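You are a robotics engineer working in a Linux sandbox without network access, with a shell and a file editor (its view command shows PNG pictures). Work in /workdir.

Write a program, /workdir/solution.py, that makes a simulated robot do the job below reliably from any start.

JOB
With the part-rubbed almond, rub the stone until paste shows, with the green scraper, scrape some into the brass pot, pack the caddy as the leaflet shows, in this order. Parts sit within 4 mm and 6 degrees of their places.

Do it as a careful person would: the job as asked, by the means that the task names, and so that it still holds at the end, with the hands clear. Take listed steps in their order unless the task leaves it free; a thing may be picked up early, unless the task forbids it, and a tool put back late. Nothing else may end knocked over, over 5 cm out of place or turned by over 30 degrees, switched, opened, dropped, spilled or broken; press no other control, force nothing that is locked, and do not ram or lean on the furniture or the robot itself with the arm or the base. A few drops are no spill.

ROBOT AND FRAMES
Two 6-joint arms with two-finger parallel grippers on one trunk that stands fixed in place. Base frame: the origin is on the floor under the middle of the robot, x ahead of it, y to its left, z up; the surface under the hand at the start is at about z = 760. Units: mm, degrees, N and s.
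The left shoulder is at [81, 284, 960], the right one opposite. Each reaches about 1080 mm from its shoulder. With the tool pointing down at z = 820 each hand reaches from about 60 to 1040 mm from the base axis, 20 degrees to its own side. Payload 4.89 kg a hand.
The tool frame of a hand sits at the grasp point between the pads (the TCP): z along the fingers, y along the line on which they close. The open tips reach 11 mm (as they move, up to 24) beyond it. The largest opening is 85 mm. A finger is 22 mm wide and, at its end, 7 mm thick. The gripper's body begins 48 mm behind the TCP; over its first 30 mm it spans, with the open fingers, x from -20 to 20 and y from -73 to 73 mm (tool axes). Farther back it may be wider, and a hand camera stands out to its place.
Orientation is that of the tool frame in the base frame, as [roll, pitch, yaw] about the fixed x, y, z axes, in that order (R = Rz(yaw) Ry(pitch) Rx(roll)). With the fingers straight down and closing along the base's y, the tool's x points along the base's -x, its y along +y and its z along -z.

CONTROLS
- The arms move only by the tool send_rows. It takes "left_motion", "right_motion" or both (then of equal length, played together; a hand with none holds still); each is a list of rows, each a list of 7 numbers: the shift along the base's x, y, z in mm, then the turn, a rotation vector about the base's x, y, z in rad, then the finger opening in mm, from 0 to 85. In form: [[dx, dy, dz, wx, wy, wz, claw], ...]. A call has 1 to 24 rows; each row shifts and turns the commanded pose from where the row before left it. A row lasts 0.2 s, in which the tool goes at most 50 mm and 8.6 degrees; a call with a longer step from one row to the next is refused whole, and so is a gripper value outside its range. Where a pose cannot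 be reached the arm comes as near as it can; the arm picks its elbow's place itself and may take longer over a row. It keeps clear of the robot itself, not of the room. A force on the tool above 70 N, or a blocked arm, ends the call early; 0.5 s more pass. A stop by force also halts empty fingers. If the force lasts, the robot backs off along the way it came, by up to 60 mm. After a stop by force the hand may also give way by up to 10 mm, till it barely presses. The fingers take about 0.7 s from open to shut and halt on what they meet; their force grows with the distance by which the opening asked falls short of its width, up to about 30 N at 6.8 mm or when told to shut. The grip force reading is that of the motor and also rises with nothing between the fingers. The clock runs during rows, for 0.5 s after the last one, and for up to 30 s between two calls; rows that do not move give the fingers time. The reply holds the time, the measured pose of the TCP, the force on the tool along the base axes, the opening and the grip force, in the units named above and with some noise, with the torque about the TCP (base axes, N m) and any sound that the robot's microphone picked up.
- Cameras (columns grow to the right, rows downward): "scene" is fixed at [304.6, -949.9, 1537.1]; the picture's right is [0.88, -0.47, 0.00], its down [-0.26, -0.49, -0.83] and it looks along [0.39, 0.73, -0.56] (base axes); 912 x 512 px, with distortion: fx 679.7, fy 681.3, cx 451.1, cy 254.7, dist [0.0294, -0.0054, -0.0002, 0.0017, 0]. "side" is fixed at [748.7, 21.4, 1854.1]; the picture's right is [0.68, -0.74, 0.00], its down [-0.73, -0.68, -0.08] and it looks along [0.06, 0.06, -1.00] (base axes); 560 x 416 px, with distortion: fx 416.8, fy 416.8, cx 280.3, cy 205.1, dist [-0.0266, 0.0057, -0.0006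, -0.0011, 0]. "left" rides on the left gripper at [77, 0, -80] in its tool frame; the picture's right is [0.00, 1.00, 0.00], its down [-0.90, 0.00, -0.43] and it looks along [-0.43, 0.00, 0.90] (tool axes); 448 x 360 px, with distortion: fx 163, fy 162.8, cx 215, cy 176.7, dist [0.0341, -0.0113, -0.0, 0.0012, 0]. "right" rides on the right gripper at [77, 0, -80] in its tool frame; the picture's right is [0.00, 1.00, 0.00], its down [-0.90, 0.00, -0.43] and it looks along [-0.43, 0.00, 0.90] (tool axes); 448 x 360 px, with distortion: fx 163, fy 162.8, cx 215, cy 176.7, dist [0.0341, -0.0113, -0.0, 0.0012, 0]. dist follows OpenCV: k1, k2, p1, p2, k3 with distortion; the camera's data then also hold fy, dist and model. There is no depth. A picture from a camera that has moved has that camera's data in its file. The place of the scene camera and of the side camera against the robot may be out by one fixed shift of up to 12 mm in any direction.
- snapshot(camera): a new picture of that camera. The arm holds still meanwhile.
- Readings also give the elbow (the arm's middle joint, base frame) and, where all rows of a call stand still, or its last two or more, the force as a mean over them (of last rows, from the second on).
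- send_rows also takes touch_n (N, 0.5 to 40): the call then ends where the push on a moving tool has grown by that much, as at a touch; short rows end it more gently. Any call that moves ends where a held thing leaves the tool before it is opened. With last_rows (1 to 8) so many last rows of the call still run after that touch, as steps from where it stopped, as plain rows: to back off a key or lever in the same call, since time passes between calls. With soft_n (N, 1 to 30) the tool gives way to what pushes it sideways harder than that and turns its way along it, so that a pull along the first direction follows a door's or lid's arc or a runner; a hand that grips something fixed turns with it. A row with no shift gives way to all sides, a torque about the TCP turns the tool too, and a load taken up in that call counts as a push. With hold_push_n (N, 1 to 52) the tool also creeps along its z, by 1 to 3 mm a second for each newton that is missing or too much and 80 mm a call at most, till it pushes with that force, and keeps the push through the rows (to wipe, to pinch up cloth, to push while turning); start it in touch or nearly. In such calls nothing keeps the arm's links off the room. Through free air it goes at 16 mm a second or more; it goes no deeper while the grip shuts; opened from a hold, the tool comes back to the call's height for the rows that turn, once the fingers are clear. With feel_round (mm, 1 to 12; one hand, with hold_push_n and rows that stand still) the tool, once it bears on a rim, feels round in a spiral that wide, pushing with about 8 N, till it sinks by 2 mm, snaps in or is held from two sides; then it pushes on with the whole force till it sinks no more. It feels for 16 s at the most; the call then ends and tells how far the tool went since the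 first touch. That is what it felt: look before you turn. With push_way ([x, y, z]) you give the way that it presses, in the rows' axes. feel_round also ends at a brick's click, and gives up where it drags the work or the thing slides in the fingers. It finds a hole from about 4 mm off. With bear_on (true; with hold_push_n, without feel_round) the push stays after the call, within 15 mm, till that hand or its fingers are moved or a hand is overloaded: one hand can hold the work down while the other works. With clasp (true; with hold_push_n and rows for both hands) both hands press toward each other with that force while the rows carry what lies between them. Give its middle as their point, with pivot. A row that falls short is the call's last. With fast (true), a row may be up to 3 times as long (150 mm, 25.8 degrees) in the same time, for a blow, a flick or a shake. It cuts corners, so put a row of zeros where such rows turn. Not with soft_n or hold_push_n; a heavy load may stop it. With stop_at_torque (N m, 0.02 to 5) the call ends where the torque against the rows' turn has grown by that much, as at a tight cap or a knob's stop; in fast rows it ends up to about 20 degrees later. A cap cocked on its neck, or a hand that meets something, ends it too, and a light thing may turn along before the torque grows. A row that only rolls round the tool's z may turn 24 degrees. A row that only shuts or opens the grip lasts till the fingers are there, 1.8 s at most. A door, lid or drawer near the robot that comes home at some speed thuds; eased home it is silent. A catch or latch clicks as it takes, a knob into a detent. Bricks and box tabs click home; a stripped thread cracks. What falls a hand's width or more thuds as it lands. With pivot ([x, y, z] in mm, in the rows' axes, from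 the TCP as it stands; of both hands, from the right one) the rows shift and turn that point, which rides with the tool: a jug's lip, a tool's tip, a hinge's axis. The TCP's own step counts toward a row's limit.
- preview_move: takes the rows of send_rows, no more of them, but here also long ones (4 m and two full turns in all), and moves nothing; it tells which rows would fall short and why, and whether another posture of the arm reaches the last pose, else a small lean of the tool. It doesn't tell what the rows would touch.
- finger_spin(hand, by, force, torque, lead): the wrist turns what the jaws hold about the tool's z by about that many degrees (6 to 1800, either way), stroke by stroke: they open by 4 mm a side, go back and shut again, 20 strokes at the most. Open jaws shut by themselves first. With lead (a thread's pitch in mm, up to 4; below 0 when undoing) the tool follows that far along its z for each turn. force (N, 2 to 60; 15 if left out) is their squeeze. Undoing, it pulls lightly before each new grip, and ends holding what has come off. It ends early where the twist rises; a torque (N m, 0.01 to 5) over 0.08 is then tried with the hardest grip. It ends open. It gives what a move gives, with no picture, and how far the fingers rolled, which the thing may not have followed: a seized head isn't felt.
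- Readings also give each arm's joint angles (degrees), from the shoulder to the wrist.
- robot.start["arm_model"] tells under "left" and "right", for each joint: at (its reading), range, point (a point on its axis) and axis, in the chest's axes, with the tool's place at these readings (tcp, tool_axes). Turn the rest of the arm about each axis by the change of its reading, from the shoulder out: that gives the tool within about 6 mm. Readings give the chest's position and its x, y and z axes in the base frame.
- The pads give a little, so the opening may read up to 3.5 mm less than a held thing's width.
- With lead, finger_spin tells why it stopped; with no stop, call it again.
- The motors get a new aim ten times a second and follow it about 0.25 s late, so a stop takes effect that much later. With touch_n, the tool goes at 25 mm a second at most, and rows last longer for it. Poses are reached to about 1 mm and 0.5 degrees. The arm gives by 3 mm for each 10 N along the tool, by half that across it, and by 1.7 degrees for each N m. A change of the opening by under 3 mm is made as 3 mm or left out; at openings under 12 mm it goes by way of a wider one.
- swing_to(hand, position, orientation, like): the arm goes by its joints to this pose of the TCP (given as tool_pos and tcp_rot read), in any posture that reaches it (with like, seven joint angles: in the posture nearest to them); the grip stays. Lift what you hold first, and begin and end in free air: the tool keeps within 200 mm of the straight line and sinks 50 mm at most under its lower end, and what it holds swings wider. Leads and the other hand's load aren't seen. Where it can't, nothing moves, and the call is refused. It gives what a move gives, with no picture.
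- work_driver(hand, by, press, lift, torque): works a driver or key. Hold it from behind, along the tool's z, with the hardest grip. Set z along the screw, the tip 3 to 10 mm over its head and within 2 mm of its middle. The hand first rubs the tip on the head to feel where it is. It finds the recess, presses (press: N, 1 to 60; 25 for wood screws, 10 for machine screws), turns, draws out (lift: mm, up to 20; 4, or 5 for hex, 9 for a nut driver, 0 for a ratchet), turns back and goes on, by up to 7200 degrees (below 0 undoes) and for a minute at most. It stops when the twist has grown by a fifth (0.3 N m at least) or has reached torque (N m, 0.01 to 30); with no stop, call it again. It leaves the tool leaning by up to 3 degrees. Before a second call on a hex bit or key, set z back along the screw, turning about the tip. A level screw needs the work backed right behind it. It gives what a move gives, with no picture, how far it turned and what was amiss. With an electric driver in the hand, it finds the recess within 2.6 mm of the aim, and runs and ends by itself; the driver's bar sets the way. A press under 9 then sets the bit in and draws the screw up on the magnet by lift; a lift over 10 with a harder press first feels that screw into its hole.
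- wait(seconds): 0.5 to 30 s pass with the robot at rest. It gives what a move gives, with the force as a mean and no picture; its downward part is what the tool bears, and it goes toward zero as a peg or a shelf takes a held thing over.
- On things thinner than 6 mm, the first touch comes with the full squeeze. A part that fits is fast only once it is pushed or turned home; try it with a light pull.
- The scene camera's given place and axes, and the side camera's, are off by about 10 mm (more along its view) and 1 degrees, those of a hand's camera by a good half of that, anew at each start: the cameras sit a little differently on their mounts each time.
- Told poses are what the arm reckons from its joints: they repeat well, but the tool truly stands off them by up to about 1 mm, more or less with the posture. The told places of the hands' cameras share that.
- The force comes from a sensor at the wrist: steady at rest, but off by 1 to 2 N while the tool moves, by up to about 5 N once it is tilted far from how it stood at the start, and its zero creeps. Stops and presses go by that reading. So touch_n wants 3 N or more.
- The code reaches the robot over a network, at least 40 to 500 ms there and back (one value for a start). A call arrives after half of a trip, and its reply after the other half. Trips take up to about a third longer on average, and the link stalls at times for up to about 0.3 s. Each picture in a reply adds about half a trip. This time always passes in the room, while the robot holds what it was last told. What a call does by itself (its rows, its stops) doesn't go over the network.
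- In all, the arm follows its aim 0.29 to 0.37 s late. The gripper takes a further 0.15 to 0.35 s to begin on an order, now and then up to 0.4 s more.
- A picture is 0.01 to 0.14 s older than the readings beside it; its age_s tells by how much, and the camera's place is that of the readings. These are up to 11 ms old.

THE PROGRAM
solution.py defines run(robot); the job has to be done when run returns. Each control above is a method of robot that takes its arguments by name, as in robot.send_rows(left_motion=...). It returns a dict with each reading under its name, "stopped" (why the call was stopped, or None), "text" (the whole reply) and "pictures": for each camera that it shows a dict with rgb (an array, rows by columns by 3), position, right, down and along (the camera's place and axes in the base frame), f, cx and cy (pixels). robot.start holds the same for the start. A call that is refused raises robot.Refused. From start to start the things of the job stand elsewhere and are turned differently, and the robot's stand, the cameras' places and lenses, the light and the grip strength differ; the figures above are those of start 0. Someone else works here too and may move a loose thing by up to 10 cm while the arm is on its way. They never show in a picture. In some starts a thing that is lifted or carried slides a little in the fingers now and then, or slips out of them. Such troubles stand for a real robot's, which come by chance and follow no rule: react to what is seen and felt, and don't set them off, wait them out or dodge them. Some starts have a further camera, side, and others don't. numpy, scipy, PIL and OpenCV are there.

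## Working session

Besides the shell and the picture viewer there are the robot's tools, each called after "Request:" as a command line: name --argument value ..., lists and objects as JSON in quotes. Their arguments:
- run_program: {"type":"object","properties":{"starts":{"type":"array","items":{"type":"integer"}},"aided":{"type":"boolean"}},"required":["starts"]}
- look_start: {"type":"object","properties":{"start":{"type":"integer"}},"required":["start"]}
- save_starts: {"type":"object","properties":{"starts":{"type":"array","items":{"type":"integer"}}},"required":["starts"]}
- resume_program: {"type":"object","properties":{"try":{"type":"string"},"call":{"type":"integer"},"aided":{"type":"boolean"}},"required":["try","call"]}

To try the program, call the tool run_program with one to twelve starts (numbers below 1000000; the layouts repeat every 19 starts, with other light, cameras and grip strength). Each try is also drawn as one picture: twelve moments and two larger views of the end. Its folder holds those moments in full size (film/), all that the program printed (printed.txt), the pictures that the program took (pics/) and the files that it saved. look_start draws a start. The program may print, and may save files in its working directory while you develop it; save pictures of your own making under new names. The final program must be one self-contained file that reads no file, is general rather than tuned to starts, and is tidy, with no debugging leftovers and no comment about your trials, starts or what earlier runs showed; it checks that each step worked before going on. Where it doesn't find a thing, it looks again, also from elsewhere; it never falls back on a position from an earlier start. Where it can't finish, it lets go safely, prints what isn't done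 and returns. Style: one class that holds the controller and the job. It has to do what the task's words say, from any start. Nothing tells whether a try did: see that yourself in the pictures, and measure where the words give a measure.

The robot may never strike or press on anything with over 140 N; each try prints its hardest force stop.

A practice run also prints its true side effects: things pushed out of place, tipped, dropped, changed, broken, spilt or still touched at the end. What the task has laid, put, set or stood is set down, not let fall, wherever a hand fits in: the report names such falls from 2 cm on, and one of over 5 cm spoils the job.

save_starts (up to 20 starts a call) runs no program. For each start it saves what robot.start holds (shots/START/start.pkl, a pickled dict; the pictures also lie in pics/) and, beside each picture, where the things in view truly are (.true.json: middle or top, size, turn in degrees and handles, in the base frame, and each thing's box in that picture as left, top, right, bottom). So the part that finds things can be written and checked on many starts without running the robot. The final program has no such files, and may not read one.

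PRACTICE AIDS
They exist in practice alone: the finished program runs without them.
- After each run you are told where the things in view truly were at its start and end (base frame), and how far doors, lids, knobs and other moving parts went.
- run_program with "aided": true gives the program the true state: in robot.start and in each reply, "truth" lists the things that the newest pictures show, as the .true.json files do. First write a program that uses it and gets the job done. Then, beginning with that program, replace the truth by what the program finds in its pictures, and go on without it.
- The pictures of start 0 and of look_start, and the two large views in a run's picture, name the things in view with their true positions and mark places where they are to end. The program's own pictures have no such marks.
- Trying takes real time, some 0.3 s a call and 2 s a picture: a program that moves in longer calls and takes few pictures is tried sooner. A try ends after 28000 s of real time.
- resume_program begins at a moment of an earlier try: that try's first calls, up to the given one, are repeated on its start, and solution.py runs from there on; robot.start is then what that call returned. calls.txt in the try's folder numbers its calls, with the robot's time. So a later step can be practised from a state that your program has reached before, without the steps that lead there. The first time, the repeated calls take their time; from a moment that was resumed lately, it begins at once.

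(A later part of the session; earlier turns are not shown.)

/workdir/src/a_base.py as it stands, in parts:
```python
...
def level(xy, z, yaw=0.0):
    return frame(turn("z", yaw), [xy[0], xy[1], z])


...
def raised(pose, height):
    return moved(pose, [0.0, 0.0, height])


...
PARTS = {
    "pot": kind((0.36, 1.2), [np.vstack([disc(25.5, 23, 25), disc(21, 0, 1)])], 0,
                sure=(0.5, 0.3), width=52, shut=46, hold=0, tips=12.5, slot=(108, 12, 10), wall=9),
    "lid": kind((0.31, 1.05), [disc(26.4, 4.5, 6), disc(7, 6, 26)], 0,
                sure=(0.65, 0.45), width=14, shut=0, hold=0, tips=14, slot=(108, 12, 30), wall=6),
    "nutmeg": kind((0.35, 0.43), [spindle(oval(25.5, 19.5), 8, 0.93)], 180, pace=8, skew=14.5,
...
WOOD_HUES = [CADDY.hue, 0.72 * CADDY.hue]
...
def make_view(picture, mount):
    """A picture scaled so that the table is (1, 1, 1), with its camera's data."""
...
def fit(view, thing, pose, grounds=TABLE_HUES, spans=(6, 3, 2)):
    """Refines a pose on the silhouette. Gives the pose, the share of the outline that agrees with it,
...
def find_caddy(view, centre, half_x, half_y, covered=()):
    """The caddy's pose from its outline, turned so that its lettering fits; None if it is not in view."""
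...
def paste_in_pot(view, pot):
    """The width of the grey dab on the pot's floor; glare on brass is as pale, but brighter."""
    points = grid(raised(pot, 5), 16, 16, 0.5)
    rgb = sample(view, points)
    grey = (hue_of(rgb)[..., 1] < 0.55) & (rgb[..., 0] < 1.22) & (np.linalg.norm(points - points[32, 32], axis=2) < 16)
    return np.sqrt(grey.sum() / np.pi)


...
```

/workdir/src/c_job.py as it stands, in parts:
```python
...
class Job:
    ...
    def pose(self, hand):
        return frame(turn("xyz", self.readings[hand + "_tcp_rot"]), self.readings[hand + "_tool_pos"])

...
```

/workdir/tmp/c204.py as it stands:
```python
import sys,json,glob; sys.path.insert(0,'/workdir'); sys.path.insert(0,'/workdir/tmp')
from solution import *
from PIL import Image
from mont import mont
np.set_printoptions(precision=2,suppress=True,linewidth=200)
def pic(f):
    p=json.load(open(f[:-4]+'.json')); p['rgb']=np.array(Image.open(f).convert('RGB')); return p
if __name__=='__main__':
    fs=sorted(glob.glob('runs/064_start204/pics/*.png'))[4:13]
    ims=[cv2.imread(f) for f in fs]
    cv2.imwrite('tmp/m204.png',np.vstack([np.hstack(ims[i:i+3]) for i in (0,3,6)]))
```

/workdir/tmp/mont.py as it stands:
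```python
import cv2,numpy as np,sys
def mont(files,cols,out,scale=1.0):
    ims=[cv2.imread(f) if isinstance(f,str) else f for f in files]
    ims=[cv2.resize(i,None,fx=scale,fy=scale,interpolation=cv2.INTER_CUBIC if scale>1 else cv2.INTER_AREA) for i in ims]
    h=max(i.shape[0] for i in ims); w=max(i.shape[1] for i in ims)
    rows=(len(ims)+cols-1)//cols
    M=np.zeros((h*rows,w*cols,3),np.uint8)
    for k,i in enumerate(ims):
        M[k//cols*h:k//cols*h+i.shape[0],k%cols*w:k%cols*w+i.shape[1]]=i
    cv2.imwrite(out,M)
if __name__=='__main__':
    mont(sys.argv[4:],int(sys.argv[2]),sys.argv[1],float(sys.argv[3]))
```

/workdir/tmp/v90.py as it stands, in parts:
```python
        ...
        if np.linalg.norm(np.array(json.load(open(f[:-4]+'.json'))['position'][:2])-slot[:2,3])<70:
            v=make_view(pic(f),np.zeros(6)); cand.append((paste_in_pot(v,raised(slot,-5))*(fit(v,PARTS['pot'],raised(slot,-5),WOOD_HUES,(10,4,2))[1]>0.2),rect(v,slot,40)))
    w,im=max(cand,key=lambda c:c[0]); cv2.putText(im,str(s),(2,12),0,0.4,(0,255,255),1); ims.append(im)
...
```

View /workdir/tmp/q9.png

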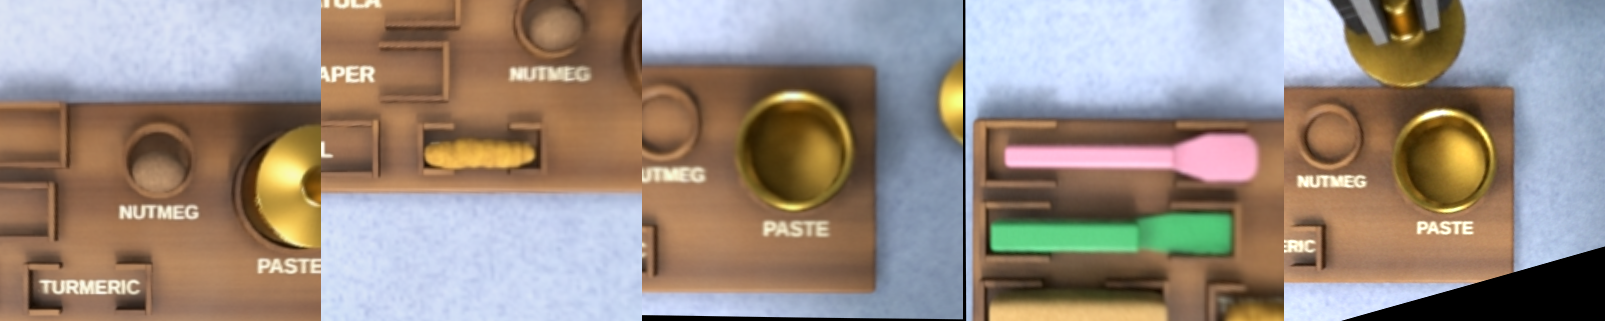

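```bash
cd /workdir; tail -32 runs/078_start30/solution.py | head -40; grep -n -A28 "pack \['nutmeg" runs/078_start30/log.txt | cut -c1-170 | head -90
```

```text
CADS={0: [707.0, 11.0], 1: [758.0, -52.0], 2: [608.0, -102.0], 3: [659.0, -120.0], 4: [613.0, -37.0], 5: [628.0, -182.0], 6: [604.0, -221.0], 7: [655.0, -200.0], 8: [676.0, -18.0], 9: [686.0, -113.0], 10: [616.0, -126.0], 11: [603.0, -62.0], 12: [561.0, -224.0], 13: [643.0, -166.0], 14: [675.0, -73.0], 15: [673.0, -91.0], 16: [709.0, -25.0], 17: [582.0, -246.0], 18: [720.0, -129.0]}
def run(robot):
    spy=Spy(robot); spy.job=job=Job(spy)
    if 'teak caddy' not in spy.T: return job.run()
    lay=min(CADS,key=lambda i:np.linalg.norm(np.array(CADS[i])-spy.T['teak caddy']['centre'][:2])); mode=PLAN.get(lay,PLAN.get('*')); LOG('layout',lay,mode)
    global RUBS,LEAST_DAB,GOOD_DAB,LEAST_RUBS
    if mode=='all': return job.run()
    if callable(mode): job.attempt("survey",job.survey); return mode(job,spy)
    if mode!='pack': RUBS=job.rubs_left=abs(mode); LEAST_DAB,GOOD_DAB,LEAST_RUBS=4,6,2
    if mode!='pack' and mode<0: return job.run()
    steps=[job.survey]
    if mode=='pack': steps+=[lambda n=n:job.pack(n) for n in PARTS]
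    else: job.rubs_left=mode; steps+=[job.rub,job.fill_pot,job.return_stone]
    fails=0
    for st in steps:
        for _ in range(4):
            if spy.clock>LIMIT: break
            try: st(); break
            except (RuntimeError,robot.Refused) as e:
                print('trouble',spy.n,e); job.clear_hands()
    job.clear_hands()
def inject(off):
    def go(job,spy):
        f=Job.see_slot
        def g(*a):
            f(*a)
            if job.setbacks==0: job.places['caddy']=job.places['caddy']@level(off,0)
        Job.see_slot=g
        for n in PARTS: job.attempt(n,lambda:job.pack(n))
        job.clear_hands()
    return go
PLAN={'*':'pack',18:'all',17:'all',7:'all',5:inject((5.5,5.5)),8:inject((-6,3)),9:inject((3.2,-3.2)),10:inject((-3.2,-3.2)),11:inject((0,-6))}; LIMIT=900
143:[166 t274] pack ['nutmeg']
144-[166 t274] pick ['nutmeg']
145-  found 169 nutmeg off [0.1 0.9] yaw -0.4 foot 0.0 tilt 0 
146-     173 [591.6, 364.8, 788.5] [-0.2, 0.1, 0.6] 32.8 0.1 
147-     174 [591.6, 364.7, 788.7] [-0.2, -0.1, 0.5] 18.3 9.4 
148-   take True
149-   179 caddy off [0.1 0.2] yaw 0.0 foot 0.0 tilt 0
150-  in hand nutmeg off [-0.1 -0.1] yaw -0.9 foot 0.2 tilt 0
151-     182 [625.9, -100.9, 798.7] [0.1, 0.1, 1.1] 18.3 8.7 touch
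152-  high 0.0
153-   sits False
154-  found 190 caddy off [-1.1  0.5] yaw -0.2 foot 0.0 tilt 0 
155-   sits True
156-   check True
157-  PACKED nutmeg off [-0.2 -6.4] yaw -1.0 foot 0.0 tilt 0
158-[193 t340] pack ['turmeric']
159-[193 t340] pick ['turmeric']
160-  found 195 turmeric off [-0.   0.7] yaw -0.2 foot 0.0 tilt 0 
161-     199 [599.3, 315.4, 785.9] [-0.2, -0.4, 0.2] 28.1 0.0 
162-     200 [599.3, 315.4, 786.0] [-0.5, -0.3, 0.5] 14.0 8.0 
163-   take True
164-   204 caddy off [0.4 0.2] yaw -0.0 foot 0.0 tilt 0
165-  in hand turmeric off [0.7 0.3] yaw -0.1 foot 0.5 tilt 0
166-     207 [560.1, -67.7, 801.6] [-0.1, -0.5, 0.4] 14.0 7.9 touch
167-  high 5.6
168-  in hand turmeric off [ 0.8 -0.1] yaw -0.1 foot -0.0 tilt 4
169-     209 [559.3, -69.2, 804.8] [0.0, -0.6, -0.1] 14.0 7.5 
170-     210 [561.1, -69.7, 804.2] [0.0, -0.4, 0.1] 14.0 7.8 
171-     211 [561.1, -70.0, 799.7] [0.2, -0.4, -0.2] 13.7 7.6 touch
```

```bash
cd /workdir; grep -h "PACKED nutmeg" runs/0[5-9]*/log.txt runs/10*/log.txt 2>/dev/null | awk '{print}' | cut -c1-70 | tail -70
```

```text
  PACKED nutmeg off [1.1 0.5] yaw 0.0 foot 0.0 tilt 0
  PACKED nutmeg off [ 0.5 -1.1] yaw -4.0 foot 0.0 tilt 0
  PACKED nutmeg off [-0.  -0.9] yaw -1.0 foot 0.0 tilt 0
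  PACKED nutmeg off [ 0.5 -0.1] yaw 0.0 foot 0.0 tilt 0
  PACKED nutmeg off [0.  0.6] yaw 0.0 foot 0.0 tilt 0
  PACKED nutmeg off [-1.4  1.2] yaw 0.0 foot 0.0 tilt 0
  PACKED nutmeg off [0.5 1.3] yaw -1.0 foot 0.0 tilt 0
  PACKED nutmeg off [ 0.6 -1.3] yaw -1.0 foot 0.0 tilt 0
  PACKED nutmeg off [0.5 0.3] yaw -15.0 foot 0.0 tilt 0
  PACKED nutmeg off [-0.  0.] yaw -2.0 foot 0.0 tilt 0
  PACKED nutmeg off [0.7 0.5] yaw 0.0 foot 0.0 tilt 0
  PACKED nutmeg off [ 0.4 -2.7] yaw 0.0 foot 0.0 tilt 0
  PACKED nutmeg off [0.  0.4] yaw -1.0 foot 0.0 tilt 0
  PACKED nutmeg off [-0.5 -1. ] yaw -1.0 foot 0.0 tilt 0
  PACKED nutmeg off [ 0.3 -0.1] yaw 0.0 foot 0.0 tilt 0
  PACKED nutmeg off [0.6 0.9] yaw -1.0 foot 0.0 tilt 0
  PACKED nutmeg off [-0.5 -0.7] yaw -1.0 foot 0.0 tilt 0
  PACKED nutmeg off [-0.1  0.1] yaw -2.0 foot 0.0 tilt 0
  PACKED nutmeg off [0.8 0.3] yaw -1.0 foot 0.0 tilt 0
  PACKED nutmeg off [-0.7 -0.7] yaw -1.0 foot 0.0 tilt 0
  PACKED nutmeg off [0.5 1.3] yaw 0.0 foot 0.0 tilt 0
  PACKED nutmeg off [-1. -1.] yaw -2.0 foot 0.0 tilt 0
  PACKED nutmeg off [ 0.5 -0.1] yaw -1.0 foot 0.0 tilt 0
  PACKED nutmeg off [0.8 0.3] yaw -1.0 foot 0.0 tilt 0
  PACKED nutmeg off [ 0.5 -1.1] yaw 0.0 foot 0.0 tilt 0
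  PACKED nutmeg off [0. 1.] yaw -2.0 foot 0.0 tilt 0
  PACKED nutmeg off [0.6 0.9] yaw -1.0 foot 0.0 tilt 0
  PACKED nutmeg off [-0.3  0.7] yaw -1.0 foot 0.0 tilt 0
  PACKED nutmeg off [-0.  -0.9] yaw -2.0 foot 0.0 tilt 0
  PACKED nutmeg off [-0.1  0.5] yaw 0.0 foot 0.0 tilt 0
  PACKED nutmeg off [4.7 3.5] yaw -4.0 foot -1.0 tilt 8
  PACKED nutmeg off [-4.6  2.5] yaw 1.0 foot 0.0 tilt 2
  PACKED nutmeg off [ 3.5 -1.8] yaw -1.0 foot 0.0 tilt 0
  PACKED nutmeg off [-2.5 -2.9] yaw -1.0 foot 0.0 tilt 0
  PACKED nutmeg off [-0.2 -6.4] yaw -1.0 foot 0.0 tilt 0
  PACKED nutmeg off [-0.1 -0.9] yaw -1.0 foot 0.0 tilt 0
  PACKED nutmeg off [0.5 0.3] yaw -1.0 foot 0.0 tilt 0
  PACKED nutmeg off [1.6 0.9] yaw -1.0 foot 0.0 tilt 0
  PACKED nutmeg off [0.7 0.4] yaw -1.0 foot 0.0 tilt 0
  PACKED nutmeg off [0.  0.6] yaw -2.0 foot 0.0 tilt 0
  PACKED nutmeg off [-0.7  0.1] yaw 0.0 foot 0.0 tilt 0
  PACKED nutmeg off [-0.3  0.7] yaw -1.0 foot 0.0 tilt 0
  PACKED nutmeg off [-0.5 -1. ] yaw -1.0 foot 0.0 tilt 0
  PACKED nutmeg off [0.  0.6] yaw -1.0 foot 0.0 tilt 0
  PACKED nutmeg off [0.  0.4] yaw -2.0 foot 0.0 tilt 0
```

```bash
cd /workdir; f=$(grep -l "PACKED nutmeg off \[0.5 0.3\] yaw -15" runs/*/log.txt); echo $f; grep -n "skew" $(dirname $f)/solution.py | head -3; grep -n -A14 "pack \['nutmeg" $f | cut -c1-150; python3 -m pyflakes solution.py; awk 'length>120' solution.py | wc -l; cp solution.py tmp/build_102.py; python3 -c "print([ (s,s%19) for s in range(4017,4030)])"
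```

```text
runs/055_start128/log.txt
1062:        if high > 6:    # it may hang askew in the fingers
343:[405 t926] pack ['nutmeg']
344-[405 t926] pick ['nutmeg']
345-  found 410 nutmeg off [ 0.2 -0.6] yaw -0.1 foot 0.0 tilt 0 
346-     413 [719.8, 310.5, 788.7] [-1.1, -1.0, 0.1] 34.0 0.1 
347-     414 [719.7, 310.5, 788.7] [-0.6, -1.0, 0.2] 19.2 10.1 
348-   take True
349-   419 caddy off [0.1 0.4] yaw 0.1 foot 0.0 tilt 0
350-  in hand nutmeg off [0.4 0.3] yaw -10.7 foot 0.1 tilt 1
351-     422 [703.6, -112.8, 799.0] [-0.3, -0.5, 0.8] 19.2 8.1 touch
352-  high 0.3
353-   sits True
354-   check True
355-  PACKED nutmeg off [0.5 0.3] yaw -15.0 foot 0.0 tilt 0
356-[427 t976] pack ['turmeric']
357-[427 t976] pick ['turmeric']
0
[(4017, 8), (4018, 9), (4019, 10), (4020, 11), (4021, 12), (4022, 13), (4023, 14), (4024, 15), (4025, 16), (4026, 17), (4027, 18), (4028, 0), (4029, 1)]
python3.13: No module named pyflakes
```

Request:
run_program --starts '[4014,4017,4018,4023,4025,4026,4027,4028,4029,4030,4031,4033]'

```text
start 4014: the program ran to its end; ended at 1091 s after 534 calls; force stops 0; side effects: none; picture: runs/102_start4014/film.png
truly, at the start (base frame, mm): part-rubbed almond middle [900.0, -175.0, 779.0], turned 122.0 degrees; rubbing stone middle [908.0, -164.0, 769.0], turned -116.0 degrees; green scraper middle [720.0, 11.0, 767.0], turned 1.0 degrees; brass pot middle [804.0, -362.0, 773.0], turned -68.0 degrees; teak caddy middle [628.0, -182.0, 769.0], turned 105.0 degrees; face-pack spatula middle [598.0, -519.0, 764.0], turned 154.0 degrees; sandalwood stick middle [699.0, 73.0, 768.0], turned -21.0 degrees; turmeric root middle [741.0, 134.0, 767.0], turned 7.0 degrees; nutmeg middle [696.0, 188.0, 769.0], turned -30.0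 degrees; pot lid middle [688.0, -416.0, 773.0], turned -111.0 degrees; small steel bowl middle [817.0, -457.0, 775.0], turned -96.0 degrees; right table drawer middle [644.0, -500.0, 645.0], slid to 0.0 (shut 0.0, open 300.0); almond middle [833.0, 160.0, 764.0], turned 24.0 degrees; almond middle [813.0, 14.0, 764.0], turned -56.0 degrees
truly, at the end (base frame, mm): part-rubbed almond middle [881.0, -193.0, 779.0], turned 125.0 degrees; rubbing stone middle [910.0, -167.0, 769.0], turned -117.0 degrees; green scraper middle [705.0, -250.0, 777.0], turned 105.0 degrees; brass pot middle [650.0, -73.0, 783.0], turned -66.0 degrees; teak caddy middle [688.0, -174.0, 769.0], turned 105.0 degrees; face-pack spatula middle [667.0, -255.0, 774.0], turned 105.0 degrees; sandalwood stick middle [746.0, -256.0, 778.0], turned 104.0 degrees; turmeric root middle [722.0, -161.0, 777.0], turned 105.0 degrees; nutmeg middle [650.0, -143.0, 779.0], turned 104.0 degrees; pot lid middle [650.0, -73.0, 803.0], turned -118.0 degrees; right table drawer middle [644.0, -500.0, 645.0], slid to 0.0 (shut 0.0, open 300.0); teaspoon middle [814.0, -588.0, 767.0], turned -10.0 degrees; small steel bowl middle [817.0, -457.0, 775.0], turned -96.0 degrees; lid middle [851.0, -677.0, 800.0], turned -96.0 degrees
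truly, parts that move: right table drawer slides from 0 (shut) to 300 (open) mm: 0 at the start, 0 to 0 on the way, 0 at the end
Trying to find the caddy: the caddy's lettering does not agree between the pictures
Trying to pack the lid: the lid does not sink into its place
Trying to pack the lid: the lid does not sink into its place
Trying to pack the scraper: the scraper does not sink into its place
Done.

start 4017: the program ran to its end; ended at 925 s after 400 calls; force stops 0; side effects: none; picture: runs/102_start4017/film.png
truly, at the start (base frame, mm): part-rubbed almond middle [933.0, -2.0, 779.0], turned 143.0 degrees; rubbing stone middle [937.0, 12.0, 769.0], turned -95.0 degrees; green scraper middle [657.0, 200.0, 767.0], turned 0.0 degrees; brass pot middle [809.0, -135.0, 773.0], turned -100.0 degrees; teak caddy middle [676.0, -18.0, 769.0], turned -84.0 degrees; face-pack spatula middle [683.0, -356.0, 764.0], turned -155.0 degrees; sandalwood stick middle [701.0, 253.0, 768.0], turned 10.0 degrees; turmeric root middle [731.0, 310.0, 767.0], turned -33.0 degrees; nutmeg middle [716.0, 366.0, 769.0], turned 0.0 degrees; pot lid middle [685.0, -228.0, 773.0], turned -97.0 degrees; almond middle [820.0, 190.0, 764.0], turned -51.0 degrees; almond middle [829.0, 337.0, 764.0], turned 29.0 degrees; almond middle [856.0, 253.0, 768.0], turned 104.0 degrees; wide steel bowl middle [872.0, 250.0, 776.0], turned -91.0 degrees; almond middle [871.0, 236.0, 768.0], turned -71.0 degrees; almond middle [875.0, 265.0, 768.0], turned 79.0 degrees
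truly, at the end (base frame, mm): part-rubbed almond middle [920.0, -20.0, 779.0], turned 146.0 degrees; rubbing stone middle [934.0, 13.0, 769.0], turned -96.0 degrees; green scraper middle [669.0, 61.0, 777.0], turned -83.0 degrees; brass pot middle [699.0, -125.0, 783.0], turned -100.0 degrees; teak caddy middle [676.0, -18.0, 769.0], turned -84.0 degrees; face-pack spatula middle [709.0, 60.0, 774.0], turned -84.0 degrees; sandalwood stick middle [629.0, 73.0, 778.0], turned -84.0 degrees; turmeric root middle [640.0, -27.0, 777.0], turned -83.0 degrees; nutmeg middle [708.0, -55.0, 779.0], turned -85.0 degrees; pot lid middle [699.0, -125.0, 803.0], turned -97.0 degrees
Done.

start 4018: the program ran to its end; ended at 858 s after 357 calls; force stops 0; side effects: none; picture: runs/102_start4018/film.png
truly, at the start (base frame, mm): part-rubbed almond middle [919.0, -46.0, 779.0], turned 133.0 degrees; rubbing stone middle [925.0, -33.0, 769.0], turned -105.0 degrees; green scraper middle [709.0, 105.0, 767.0], turned 167.0 degrees; brass pot middle [870.0, -246.0, 773.0], turned -111.0 degrees; teak caddy middle [686.0, -113.0, 769.0], turned -89.0 degrees; face-pack spatula middle [744.0, -419.0, 764.0], turned -29.0 degrees; sandalwood stick middle [700.0, 181.0, 768.0], turned 14.0 degrees; turmeric root middle [737.0, 250.0, 767.0], turned -12.0 degrees; nutmeg middle [734.0, 316.0, 769.0], turned -8.0 degrees; pot lid middle [731.0, -322.0, 773.0], turned -83.0 degrees; almond middle [833.0, 280.0, 764.0], turned 31.0 degrees; small steel bowl middle [890.0, -335.0, 775.0], turned -89.0 degrees; almond middle [864.0, 198.0, 768.0], turned 106.0 degrees; almond middle [830.0, 132.0, 764.0], turned -49.0 degrees; almond middle [882.0, 210.0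, 768.0], turned 81.0 degrees; wide steel bowl middle [879.0, 194.0, 776.0], turned -89.0 degrees
truly, at the end (base frame, mm): part-rubbed almond middle [905.0, -65.0, 779.0], turned 140.0 degrees; rubbing stone middle [925.0, -34.0, 769.0], turned -104.0 degrees; green scraper middle [686.0, -35.0, 777.0], turned -90.0 degrees; brass pot middle [701.0, -221.0, 783.0], turned -110.0 degrees; teak caddy middle [686.0, -113.0, 769.0], turned -89.0 degrees; face-pack spatula middle [726.0, -37.0, 774.0], turned -89.0 degrees; sandalwood stick middle [648.0, -18.0, 778.0], turned -90.0 degrees; turmeric root middle [650.0, -118.0, 777.0], turned -90.0 degrees; nutmeg middle [716.0, -153.0, 779.0], turned -90.0 degrees; pot lid middle [701.0, -221.0, 803.0], turned -82.0 degrees
Done.

start 4023: the program ran to its end; ended at 918 s after 435 calls; force stops 0; side effects: none; picture: runs/102_start4023/film.png
truly, at the start (base frame, mm): part-rubbed almond middle [924.0, -33.0, 779.0], turned 116.0 degrees; rubbing stone middle [934.0, -22.0, 769.0], turned -122.0 degrees; green scraper middle [645.0, 119.0, 767.0], turned 168.0 degrees; brass pot middle [808.0, -229.0, 773.0], turned -96.0 degrees; teak caddy middle [675.0, -73.0, 769.0], turned -89.0 degrees; face-pack spatula middle [703.0, -404.0, 764.0], turned 4.0 degrees; sandalwood stick middle [652.0, 184.0, 768.0], turned 178.0 degrees; turmeric root middle [688.0, 270.0, 767.0], turned 11.0 degrees; nutmeg middle [720.0, 310.0, 769.0], turned 12.0 degrees; pot lid middle [703.0, -315.0, 773.0], turned -95.0 degrees; small steel bowl middle [872.0, -322.0, 775.0], turned -88.0 degrees
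truly, at the end (base frame, mm): part-rubbed almond middle [903.0, -46.0, 779.0], turned 120.0 degrees; rubbing stone middle [933.0, -24.0, 769.0], turned -123.0 degrees; green scraper middle [676.0, 5.0, 777.0], turned -89.0 degrees; brass pot middle [688.0, -181.0, 783.0], turned -94.0 degrees; teak caddy middle [675.0, -73.0, 769.0], turned -89.0 degrees; face-pack spatula middle [715.0, 3.0, 774.0], turned -90.0 degrees; sandalwood stick middle [637.0, 21.0, 778.0], turned 91.0 degrees; turmeric root middle [638.0, -77.0, 777.0], turned -89.0 degrees; nutmeg middle [704.0, -112.0, 779.0], turned -91.0 degrees; pot lid middle [688.0, -181.0, 803.0], turned -95.0 degrees
Trying to pack the spatula: the spatula does not sink into its place
Clearing the hands: the spatula slipped out of the fingers
Done.

start 4025: the program ran to its end; ended at 821 s after 373 calls; force stops 0; side effects: none; picture: runs/102_start4025/film.png
truly, at the start (base frame, mm): part-rubbed almond middle [932.0, -37.0, 779.0], turned 136.0 degrees; rubbing stone middle [937.0, -23.0, 769.0], turned -102.0 degrees; green scraper middle [684.0, 168.0, 767.0], turned 6.0 degrees; brass pot middle [832.0, -174.0, 773.0], turned -98.0 degrees; teak caddy middle [709.0, -25.0, 769.0], turned -87.0 degrees; face-pack spatula middle [728.0, -348.0, 764.0], turned 178.0 degrees; sandalwood stick middle [717.0, 234.0, 768.0], turned 22.0 degrees; turmeric root middle [744.0, 306.0, 767.0], turned 9.0 degrees; nutmeg middle [682.0, 335.0, 769.0], turned 18.0 degrees; pot lid middle [733.0, -227.0, 773.0], turned -93.0 degrees; almond middle [818.0, 183.0, 764.0], turned -50.0 degrees; almond middle [822.0, 331.0, 764.0], turned 30.0 degrees; small steel bowl middle [870.0,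 -285.0, 775.0], turned -90.0 degrees; almond middle [852.0, 248.0, 768.0], turned 105.0 degrees; wide steel bowl middle [867.0, 245.0, 776.0], turned -90.0 degrees; almond middle [868.0, 231.0, 768.0], turned -70.0 degrees
truly, at the end (base frame, mm): part-rubbed almond middle [917.0, -54.0, 779.0], turned 139.0 degrees; rubbing stone middle [936.0, -23.0, 769.0], turned -103.0 degrees; green scraper middle [706.0, 54.0, 777.0], turned -87.0 degrees; brass pot middle [726.0, -133.0, 783.0], turned -98.0 degrees; teak caddy middle [709.0, -25.0, 769.0], turned -87.0 degrees; face-pack spatula middle [747.0, 51.0, 774.0], turned -87.0 degrees; sandalwood stick middle [668.0, 69.0, 778.0], turned -87.0 degrees; turmeric root middle [672.0, -30.0, 777.0], turned -87.0 degrees; nutmeg middle [738.0, -63.0, 779.0], turned -88.0 degrees; pot lid middle [727.0, -133.0, 803.0], turned -93.0 degrees
truly, parts that move: right table drawer slides from 0 (shut) to 300 (open) mm: 0 at the start, 0 to 0 on the way, 0 at the end
Done.

start 4026: the program ran to its end; ended at 921 s after 350 calls; force stops 0; side effects: none; picture: runs/102_start4026/film.png
truly, at the start (base frame, mm): part-rubbed almond middle [789.0, -202.0, 779.0], turned 149.0 degrees; rubbing stone middle [791.0, -188.0, 769.0], turned -89.0 degrees; green scraper middle [529.0, -42.0, 767.0], turned 14.0 degrees; brass pot middle [690.0, -403.0, 773.0], turned -92.0 degrees; teak caddy middle [582.0, -246.0, 769.0], turned -97.0 degrees; face-pack spatula middle [504.0, -569.0, 764.0], turned -110.0 degrees; sandalwood stick middle [592.0, 52.0, 768.0], turned 8.0 degrees; turmeric root middle [601.0, 101.0, 767.0], turned -5.0 degrees; nutmeg middle [579.0, 169.0, 769.0],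 turned -4.0 degrees; pot lid middle [584.0, -474.0, 773.0], turned -89.0 degrees; small steel bowl middle [720.0, -497.0, 775.0], turned -94.0 degrees; teaspoon middle [722.0, -628.0, 767.0], turned -8.0 degrees; lid middle [761.0, -715.0, 800.0], turned -94.0 degrees; almond middle [713.0, 121.0, 764.0], turned 26.0 degrees; little glass jar middle [761.0, -715.0, 781.0], turned -94.0 degrees; almond middle [737.0, 36.0, 768.0], turned 101.0 degrees
truly, at the end (base frame, mm): part-rubbed almond middle [779.0, -222.0, 779.0], turned 154.0 degrees; rubbing stone middle [792.0, -188.0, 769.0], turned -89.0 degrees; green scraper middle [594.0, -169.0, 777.0], turned -98.0 degrees; brass pot middle [580.0, -355.0, 783.0], turned -98.0 degrees; teak caddy middle [582.0, -246.0, 769.0], turned -97.0 degrees; face-pack spatula middle [632.0, -177.0, 774.0], turned -97.0 degrees; sandalwood stick middle [558.0, -146.0, 778.0], turned -97.0 degrees; turmeric root middle [544.0, -245.0, 777.0], turned -97.0 degrees; nutmeg middle [605.0, -290.0, 779.0], turned -99.0 degrees; pot lid middle [580.0, -355.0, 803.0], turned -89.0 degrees; small steel bowl middle [720.0, -497.0, 775.0], turned -94.0 degrees; teaspoon middle [722.0, -628.0, 767.0], turned -8.0 degrees; right table drawer middle [548.0, -547.0, 645.0], slid to 0.0 (shut 0.0, open 300.0); lid middle [761.0, -715.0, 800.0], turned -94.0 degrees; little glass jar middle [761.0, -715.0, 781.0], turned -94.0 degrees; sponge middle [711.0, -872.0, 776.0]
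truly, parts that move: right table drawer slides from 0 (shut) to 300 (open) mm: 0 at the start, 0 to 0 on the way, 0 at the end; left table drawer slides from 0 (shut) to 300 (open) mm: 0 at the start, 0 to 0 on the way, 0 at the end
Done.

start 4027: the program ran to its end; ended at 818 s after 355 calls; force stops 0; side effects: none; picture: runs/102_start4027/film.png
truly, at the start (base frame, mm): part-rubbed almond middle [904.0, -157.0, 779.0], turned 144.0 degrees; rubbing stone middle [908.0, -142.0, 769.0], turned -94.0 degrees; green scraper middle [713.0, 49.0, 767.0], turned 1.0 degrees; brass pot middle [876.0, -283.0, 773.0], turned -103.0 degrees; teak caddy middle [720.0, -130.0, 769.0], turned -87.0 degrees; face-pack spatula middle [720.0, -485.0, 764.0], turned -96.0 degrees; sandalwood stick middle [734.0, 108.0, 768.0], turned 149.0 degrees; turmeric root middle [728.0, 168.0, 767.0], turned -7.0 degrees; nutmeg middle [735.0, 241.0, 769.0], turned -13.0 degrees; pot lid middle [724.0, -365.0, 773.0], turned -100.0 degrees; small steel bowl middle [881.0, -403.0, 775.0], turned -89.0 degrees; almond middle [826.0, 212.0, 764.0], turned 31.0 degrees; almond middle [823.0, 65.0, 764.0], turned -49.0 degrees; almond middle [857.0, 130.0, 768.0], turned 106.0 degrees; wide steel bowl middle [872.0, 127.0, 776.0], turned -89.0 degrees; almond middle [875.0, 143.0, 768.0], turned 81.0 degrees
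truly, at the end (base frame, mm): part-rubbed almond middle [895.0, -176.0, 779.0], turned 147.0 degrees; rubbing stone middle [909.0, -143.0, 769.0], turned -94.0 degrees; green scraper middle [718.0, -50.0, 777.0], turned -87.0 degrees; brass pot middle [737.0, -238.0, 783.0], turned -101.0 degrees; teak caddy middle [720.0, -130.0, 769.0], turned -87.0 degrees; face-pack spatula middle [759.0, -54.0, 774.0], turned -86.0 degrees; sandalwood stick middle [679.0, -36.0, 778.0], turned 93.0 degrees; turmeric root middle [684.0, -137.0, 777.0], turned -87.0 degrees; nutmeg middle [751.0, -169.0, 779.0], turned -87.0 degrees; pot lid middle [737.0, -238.0, 803.0], turned -99.0 degrees; right table drawer middle [714.0, -466.0, 645.0], slid to 0.0 (shut 0.0, open 300.0)
truly, parts that move: right table drawer slides from 0 (shut) to 300 (open) mm: 0 at the start, 0 to 0 on the way, 0 at the end
Trying to pack the lid: the lid slipped out of the fingers
Done.

start 4028: the program ran to its end; ended at 966 s after 358 calls; force stops 0; side effects: none; picture: runs/102_start4028/film.png
truly, at the start (base frame, mm): part-rubbed almond middle [961.0, 70.0, 779.0], turned 171.0 degrees; rubbing stone middle [958.0, 85.0, 769.0], turned -67.0 degrees; green scraper middle [708.0, 241.0, 767.0], turned 0.0 degrees; brass pot middle [893.0, -111.0, 773.0], turned -72.0 degrees; teak caddy middle [707.0, 11.0, 769.0], turned -106.0 degrees; face-pack spatula middle [695.0, -299.0, 764.0], turned 83.0 degrees; sandalwood stick middle [670.0, 304.0, 768.0], turned 15.0 degrees; turmeric root middle [709.0, 370.0, 767.0], turned 26.0 degrees; nutmeg middle [697.0, 415.0, 769.0], turned -7.0 degrees; pot lid middle [798.0, -243.0, 773.0], turned -61.0 degrees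; almond middle [832.0, 394.0, 764.0], turned 33.0 degrees; almond middle [865.0, 313.0, 768.0], turned 108.0 degrees; wide steel bowl middle [881.0, 310.0, 776.0], turned -87.0 degrees; almond middle [833.0, 247.0, 764.0], turned -47.0 degrees; almond middle [883.0, 326.0, 768.0], turned 83.0 degrees; almond middle [881.0, 296.0, 768.0], turned -67.0 degrees
truly, at the end (base frame, mm): part-rubbed almond middle [962.0, 109.0, 779.0], turned 173.0 degrees; rubbing stone middle [956.0, 86.0, 769.0], turned -74.0 degrees; green scraper middle [730.0, 86.0, 777.0], turned -106.0 degrees; brass pot middle [689.0, -96.0, 783.0], turned -67.0 degrees; teak caddy middle [707.0, 11.0, 769.0], turned -106.0 degrees; face-pack spatula middle [766.0, 71.0, 774.0], turned -106.0 degrees; sandalwood stick middle [697.0, 113.0, 778.0], turned -106.0 degrees; turmeric root middle [670.0, 17.0, 777.0], turned -105.0 degrees; nutmeg middle [723.0, -36.0, 779.0], turned -107.0 degrees; pot lid middle [690.0, -96.0, 803.0], turned -61.0 degrees
truly, parts that move: right table drawer slides from 0 (shut) to 300 (open) mm: 0 at the start, 0 to 0 on the way, 0 at the end
Done.

start 4029: the program ran to its end; ended at 1045 s after 470 calls; force stops 0; side effects: none; picture: runs/102_start4029/film.png
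truly, at the start (base frame, mm): part-rubbed almond middle [973.0, 1.0, 779.0], turned 157.0 degrees; rubbing stone middle [974.0, 16.0, 769.0], turned -81.0 degrees; green scraper middle [736.0, 148.0, 767.0], turned -174.0 degrees; brass pot middle [899.0, -197.0, 773.0], turned -91.0 degrees; teak caddy middle [758.0, -52.0, 769.0], turned -90.0 degrees; face-pack spatula middle [769.0, -372.0, 764.0], turned 163.0 degrees; sandalwood stick middle [716.0, 233.0, 768.0], turned -10.0 degrees; turmeric root middle [742.0, 297.0, 767.0], turned 19.0 degrees; nutmeg middle [722.0, 349.0, 769.0], turned 7.0 degrees; pot lid middle [848.0, -283.0, 773.0], turned -81.0 degrees; almond middle [856.0, 332.0, 764.0], turned 36.0 degrees; almond middle [895.0, 253.0, 768.0], turned 111.0 degrees; almond middle [867.0, 185.0, 764.0], turned -44.0 degrees; wide steel bowl middle [910.0, 251.0, 776.0], turned -84.0 degrees; almond middle [911.0, 267.0, 768.0], turned 86.0 degrees; almond middle [912.0, 237.0, 768.0], turned -64.0 degrees
truly, at the end (base frame, mm): part-rubbed almond middle [983.0, 38.0, 779.0], turned 158.0 degrees; rubbing stone middle [971.0, 14.0, 769.0], turned -87.0 degrees; green scraper middle [719.0, 27.0, 777.0], turned -89.0 degrees; brass pot middle [734.0, -159.0, 783.0], turned -92.0 degrees; teak caddy middle [719.0, -52.0, 769.0], turned -89.0 degrees; face-pack spatula middle [758.0, 24.0, 774.0], turned -88.0 degrees; sandalwood stick middle [679.0, 43.0, 778.0], turned -89.0 degrees; turmeric root middle [682.0, -57.0, 777.0], turned -89.0 degrees; nutmeg middle [748.0, -92.0, 779.0], turned -90.0 degrees; pot lid middle [734.0, -160.0, 803.0], turned -81.0 degrees
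Trying to pack the spatula: the spatula does not sink into its place
Done.

start 4030: the program ran to its end; ended at 866 s after 395 calls; force stops 0; side effects: none; picture: runs/102_start4030/film.png
truly, at the start (base frame, mm): part-rubbed almond middle [874.0, -19.0, 779.0], turned -175.0 degrees; rubbing stone middle [868.0, -6.0, 769.0], turned -53.0 degrees; green scraper middle [632.0, 135.0, 767.0], turned -14.0 degrees; brass pot middle [783.0, -191.0, 773.0], turned -80.0 degrees; teak caddy middle [608.0, -102.0, 769.0], turned 71.0 degrees; face-pack spatula middle [721.0, -397.0, 764.0], turned -4.0 degrees; sandalwood stick middle [646.0, 201.0, 768.0], turned 11.0 degrees; turmeric root middle [590.0, 239.0, 767.0], turned 23.0 degrees; nutmeg middle [620.0, 295.0, 769.0], turned -27.0 degrees; pot lid middle [687.0, -313.0, 773.0], turned -86.0 degrees; small steel bowl middle [849.0, -316.0, 775.0], turned -83.0 degrees; almond middle [732.0, 291.0, 764.0], turned 37.0 degrees; almond middle [771.0, 212.0, 768.0], turned 112.0 degrees; teaspoon middle [874.0, -444.0, 767.0], turned 3.0 degrees; almond middle [744.0, 143.0, 764.0], turned -43.0 degrees; wide steel bowl middle [787.0, 210.0, 776.0], turned -83.0 degrees
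truly, at the end (base frame, mm): part-rubbed almond middle [874.0, -39.0, 779.0], turned -173.0 degrees; rubbing stone middle [866.0, -6.0, 769.0], turned -53.0 degrees; green scraper middle [581.0, -175.0, 777.0], turned 71.0 degrees; brass pot middle [631.0, 5.0, 783.0], turned -80.0 degrees; teak caddy middle [608.0, -102.0, 769.0], turned 71.0 degrees; face-pack spatula middle [546.0, -159.0, 774.0], turned 71.0 degrees; sandalwood stick middle [612.0, -205.0, 778.0], turned 71.0 degrees; turmeric root middle [644.0, -108.0, 777.0], turned 72.0 degrees; nutmeg middle [594.0, -55.0, 779.0], turned 71.0 degrees; pot lid middle [632.0, 5.0, 803.0], turned -86.0 degrees; hand mirror middle [744.0, 532.0, 766.0], turned -75.0 degrees
truly, parts that move: right table drawer slides from 0 (shut) to 300 (open) mm: 0 at the start, 0 to 0 on the way, 0 at the end; left table drawer slides from 0 (shut) to 300 (open) mm: 0 at the start, 0 to 0 on the way, 0 at the end
Trying to pack the turmeric: the turmeric slipped out of the fingers
Done.

start 4031: the program ran to its end; ended at 850 s after 380 calls; force stops 0; side effects: none; picture: runs/102_start4031/film.png
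truly, at the start (base frame, mm): part-rubbed almond middle [887.0, -77.0, 779.0], turned 121.0 degrees; rubbing stone middle [896.0, -65.0, 769.0], turned -117.0 degrees; green scraper middle [672.0, 77.0, 767.0], turned 172.0 degrees; brass pot middle [805.0, -251.0, 773.0], turned -83.0 degrees; teak caddy middle [659.0, -120.0, 769.0], turned -106.0 degrees; face-pack spatula middle [574.0, -424.0, 764.0], turned -93.0 degrees; sandalwood stick middle [688.0, 165.0, 768.0], turned 15.0 degrees; turmeric root middle [704.0, 234.0, 767.0], turned -3.0 degrees; nutmeg middle [685.0, 288.0, 769.0], turned 12.0 degrees; pot lid middle [695.0, -333.0, 773.0], turned -84.0 degrees; almond middle [816.0, 247.0, 764.0], turned 25.0 degrees; almond middle [838.0, 163.0, 768.0], turned 100.0 degrees; almond middle [857.0, 173.0, 768.0], turned 75.0 degrees; wide steel bowl middle [853.0, 158.0, 776.0], turned -95.0 degrees; hand mirror middle [875.0, 482.0, 766.0], turned -87.0 degrees; almond middle [852.0, 144.0, 768.0], turned -75.0 degrees
truly, at the end (base frame, mm): part-rubbed almond middle [870.0, -91.0, 779.0], turned 125.0 degrees; rubbing stone middle [895.0, -63.0, 769.0], turned -119.0 degrees; green scraper middle [684.0, -45.0, 777.0], turned -106.0 degrees; brass pot middle [640.0, -227.0, 783.0], turned -83.0 degrees; teak caddy middle [659.0, -120.0, 769.0], turned -106.0 degrees; face-pack spatula middle [720.0, -61.0, 774.0], turned -106.0 degrees; sandalwood stick middle [650.0, -17.0, 778.0], turned -106.0 degrees; turmeric root middle [623.0, -113.0, 777.0], turned -106.0 degrees; nutmeg middle [674.0, -166.0, 779.0], turned -107.0 degrees; pot lid middle [640.0, -228.0, 803.0], turned -84.0 degrees; sponge middle [792.0, -745.0, 776.0]; lid middle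 [845.0, -589.0, 800.0], turned -95.0 degrees; right table drawer middle [636.0, -416.0, 645.0], slid to 0.0 (shut 0.0, open 300.0); little glass jar middle [845.0, -589.0, 781.0], turned -95.0 degrees; teaspoon middle [807.0, -501.0, 767.0], turned -9.0 degrees
truly, parts that move: right table drawer slides from 0 (shut) to 300 (open) mm: 0 at the start, 0 to 0 on the way, 0 at the end; left table drawer slides from 0 (shut) to 300 (open) mm: 0 at the start, 0 to 0 on the way, 0 at the end
Done.

start 4033: the program ran to its end; ended at 782 s after 346 calls; force stops 0; side effects: none; picture: runs/102_start4033/film.png
truly, at the start (base frame, mm): part-rubbed almond middle [900.0, -175.0, 779.0], turned 122.0 degrees; rubbing stone middle [908.0, -164.0, 769.0], turned -116.0 degrees; green scraper middle [720.0, 11.0, 767.0], turned 1.0 degrees; brass pot middle [804.0, -362.0, 773.0], turned -68.0 degrees; teak caddy middle [628.0, -182.0, 769.0], turned 105.0 degrees; face-pack spatula middle [598.0, -519.0, 764.0], turned 154.0 degrees; sandalwood stick middle [699.0, 73.0, 768.0], turned -21.0 degrees; turmeric root middle [741.0, 134.0, 767.0], turned 7.0 degrees; nutmeg middle [696.0, 188.0, 769.0], turned -30.0 degrees; pot lid middle [688.0, -416.0, 773.0], turned -111.0 degrees; almond middle [813.0, 14.0, 764.0], turned -56.0 degrees; almond middle [833.0, 160.0, 764.0], turned 24.0 degrees; small steel bowl middle [817.0, -457.0, 775.0], turned -96.0 degrees; almond middle [855.0, 75.0, 768.0], turned 99.0 degrees; left table drawer middle [706.0, 126.0, 645.0], slid to 0.0 (shut 0.0, open 300.0); wide steel bowl middle [870.0, 70.0, 776.0], turned -96.0 degrees
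truly, at the end (base frame, mm): part-rubbed almond middle [880.0, -192.0, 779.0], turned 124.0 degrees; rubbing stone middle [909.0, -166.0, 769.0], turned -117.0 degrees; green scraper middle [647.0, -257.0, 777.0], turned 105.0 degrees; brass pot middle [588.0, -80.0, 783.0], turned -69.0 degrees; teak caddy middle [628.0, -182.0, 769.0], turned 105.0 degrees; face-pack spatula middle [609.0, -263.0, 774.0], turned 105.0 degrees; sandalwood stick middle [689.0, -264.0, 778.0], turned 105.0 degrees; turmeric root middle [663.0, -167.0, 777.0], turned 105.0 degrees; nutmeg middle [591.0, -149.0, 779.0], turned 104.0 degrees; pot lid middle [587.0, -81.0, 803.0], turned -111.0 degrees; right table drawer middle [644.0, -500.0, 645.0], slid to 0.0 (shut 0.0, open 300.0); teaspoon middle [814.0, -588.0, 767.0], turned -10.0 degrees; small steel bowl middle [817.0, -457.0, 775.0], turned -96.0 degrees; lid middle [851.0, -677.0, 800.0], turned -96.0 degrees; little glass jar middle [851.0, -677.0, 781.0], turned -96.0 degrees
truly, parts that move: left table drawer slides from 0 (shut) to 300 (open) mm: 0 at the start, 0 to 0 on the way, 0 at the end; right table drawer slides from 0 (shut) to 300 (open) mm: 0 at the start, 0 to 0 on the way, 0 at the end
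Done.
```

```bash
cd /workdir; python3 - <<'E'
import re
s=open('tmp/v90.py').read()
E='''E={4014:"688 -174 769 105 705 -250 777 105 650 -73 783 0 667 -255 774 105 746 -256 778 104 722 -161 777 105 650 -143 779 104 650 -73 803 0",
4017:"676 -18 769 -84 669 61 777 -83 699 -125 783 0 709 60 774 -84 629 73 778 -84 640 -27 777 -83 708 -55 779 -85 699 -125 803 0",
4018:"686 -113 769 -89 686 -35 777 -90 701 -221 783 0 726 -37 774 -89 648 -18 778 -90 650 -118 777 -90 716 -153 779 -90 701 -221 803 0",
4023:"675 -73 769 -89 676 5 777 -89 688 -181 783 0 715 3 774 -90 637 21 778 91 638 -77 777 -89 704 -112 779 -91 688 -181 803 0",
4025:"709 -25 769 -87 706 54 777 -87 726 -133 783 0 747 51 774 -87 668 69 778 -87 672 -30 777 -87 738 -63 779 -88 727 -133 803 0",
4026:"582 -246 769 -97 594 -169 777 -98 580 -355 783 0 632 -177 774 -97 558 -146 778 -97 544 -245 777 -97 605 -290 779 -99 580 -355 803 0",
4027:"720 -130 769 -87 718 -50 777 -87 737 -238 783 0 759 -54 774 -86 679 -36 778 93 684 -137 777 -87 751 -169 779 -87 737 -238 803 0",
4028:"707 11 769 -106 730 86 777 -106 689 -96 783 0 766 71 774 -106 697 113 778 -106 670 17 777 -105 723 -36 779 -107 690 -96 803 0",
4029:"719 -52 769 -89 719 27 777 -89 734 -159 783 0 758 24 774 -88 679 43 778 -89 682 -57 777 -89 748 -92 779 -90 734 -160 803 0",
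4030:"608 -102 769 71 581 -175 777 71 631 5 783 0 546 -159 774 71 612 -205 778 71 644 -108 777 72 594 -55 779 71 632 5 803 0",
4031:"659 -120 769 -106 684 -45 777 -106 640 -227 783 0 720 -61 774 -106 650 -17 778 -106 623 -113 777 -106 674 -166 779 -107 640 -228 803 0",
4033:"628 -182 769 105 647 -257 777 105 588 -80 783 0 609 -263 774 105 689 -264 778 105 663 -167 777 105 591 -149 779 104 587 -81 803 0"}
'''
s=re.sub(r'E=\{.*?"\}\n',E,s,flags=re.S).replace('090_','102_').replace('v90','v102')
s=s.replace("cand.append((paste_in_pot(v,raised(slot,-5))*(fit(v,PARTS['pot'],raised(slot,-5),WOOD_HUES,(10,4,2))[1]>0.2)","cand.append((paste_in_pot(v,raised(slot,-5))*(fit(v,PARTS['pot'],raised(slot,-5),WOOD_HUES,(10,4,2))[1]>0.2)")
open('tmp/v102.py','w').write(s)
E
python3 tmp/v102.py; cat > tmp/q1.py <<'E'
from c204 import *
fs=sorted(glob.glob('runs/102_start4014/pics/*.png'))[4:20]
ims=[cv2.imread(f) for f in fs]
for im,f in zip(ims,fs):
    cv2.putText(im,f.split('/')[-1],(5,15),0,0.5,(0,0,255),1)
    v=make_view(pic(f),np.zeros(6)); C=find_caddy(v,level((650,-180),760),300,300); print(f,v.pose[:3,3],None if C is None else C[:2,3])
E
python3 tmp/q1.py; ls runs/102_start4014/pics | grep png | tr '\n' ' '
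```

```text
4014 max mm 2.8 sandalwood deg 1.0 dz 0.0 dab 24
4017 max mm 1.5 scraper deg 1.0 dz 0.0 dab 20
4018 max mm 1.4 nutmeg deg 1.0 dz 0.0 dab 25
4023 max mm 1.5 sandalwood deg 2.0 dz 0.0 dab 24
4025 max mm 1.4 spatula deg 1.0 dz 0.0 dab 22
4026 max mm 1.0 sandalwood deg 2.0 dz 0.0 dab 22
4027 max mm 2.2 spatula deg 1.0 dz 0.0 dab 24
4028 max mm 1.3 spatula deg 1.0 dz 0.0 dab 21
4029 max mm 1.4 sandalwood deg 1.0 dz 0.0 dab 22
4030 max mm 2.3 turmeric deg 1.0 dz 0.0 dab 20
4031 max mm 2.0 spatula deg 1.0 dz 0.0 dab 20
4033 max mm 2.4 spatula deg 1.0 dz 0.0 dab 21
runs/102_start4014/pics/004_right.png [ 601.5 -187.9 1010.1] [ 627.23 -181.09]
runs/102_start4014/pics/008_left.png [ 610.9 -185.5  935.2] [ 684.86 -167.9 ]
runs/102_start4014/pics/010_left.png [ 649.5 -255.9  935. ] [ 680.78 -180.48]
runs/102_start4014/pics/013_left.png [ 614.  -192.7  934.5] [ 683.63 -167.21]
runs/102_start4014/pics/015_left.png [ 605.8 -106.7  934.5] [ 695.61 -176.37]
runs/102_start4014/pics/019_right.png [ 610.7 -187.  1010.2] [ 688.28 -175.04]
runs/102_start4014/pics/022_right.png [ 671.5 -178.2 1009.9] [ 687.97 -175.16]
runs/102_start4014/pics/026_left.png [ 670.7 -179.4  933.5] [ 690.05 -167.22]
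runs/102_start4014/pics/028_left.png [ 701.1 -251.2  934.7] [ 682.88 -180.55]
runs/102_start4014/pics/031_left.png [ 674.6 -185.6  935. ] [ 686.84 -169.24]
runs/102_start4014/pics/033_left.png [674.5 -99.8 935.3] [ 695.42 -170.35]
runs/102_start4014/pics/037_right.png [ 672.5 -180.   936.1] [ 688.43 -174.85]
runs/102_start4014/pics/040_right.png [ 699.6 -249.   934.4] [ 689.1  -174.94]
runs/102_start4014/pics/042_right.png [ 674.7 -185.2  934.6] [ 688.23 -174.27]
runs/102_start4014/pics/045_right.png [ 676.5 -100.   935. ] [ 689.45 -176.63]
runs/102_start4014/pics/048_right.png [ 903.5 -175.1  949.7] [ 683.7  -174.39]
000_left.png 000_right.png 000_scene.png 000_side.png 004_right.png 008_left.png 010_left.png 013_left.png 015_left.png 019_right.png 022_right.png 026_left.png 028_left.png 031_left.png 033_left.png 037_right.png 040_right.png 042_right.png 045_right.png 048_right.png 056_right.png 079_right.png 104_right.png 139_right.png 182_right.png 189_right.png 191_right.png 193_right.png 195_right.png 197_right.png 204_right.png 225_right.png 227_right.png 235_right.png 237_right.png 244_right.png 247_right.png 254_right.png 268_right.png 272_right.png 278_right.png 280_right.png 288_right.png 290_right.png 293_right.png 299_right.png 301_right.png 346_right.png 348_right.png 352_right.png 357_right.png 359_right.png 401_right.png 403_right.png 405_right.png 411_right.png 413_right.png 424_right.png 427_left.png 431_left.png 438_left.png 440_left.png 446_left.png 449_right.png 452_right.png 460_right.png 462_right.png 468_right.png 470_right.png 474_right.png 479_right.png 481_right.png 489_right.png 492_right.png 495_right.png 500_right.png 502_right.png 543_right.png 545_right.png 548_left.png 552_right.png 558_right.png 560_right.png 567_right.png 569_right.png 573_right.png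 578_right.png 580_right.png 586_right.png 
```

View /workdir/tmp/v102.png

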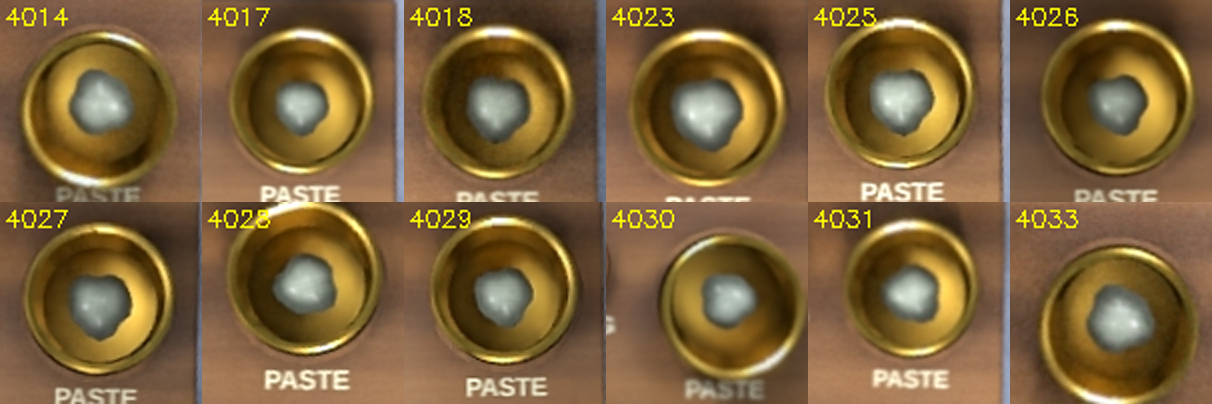

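```bash
cd /workdir; cat > tmp/q1.py <<'E'
from c204 import *
fs=['runs/102_start4014/pics/%03d_right.png'%n for n in (299,301,357,359,411,413,500,502,558,560)]
ims=[cv2.resize(cv2.imread(f)[70:290,135:295],None,fx=2.3,fy=2.3,interpolation=cv2.INTER_CUBIC) for f in fs]
for im,f in zip(ims,fs): cv2.putText(im,f.split('/')[-1],(5,15),0,0.5,(0,0,255),1)
mont(ims,5,'tmp/q1.png',1)
E
python3 tmp/q1.py
```

```text
(no output)
```

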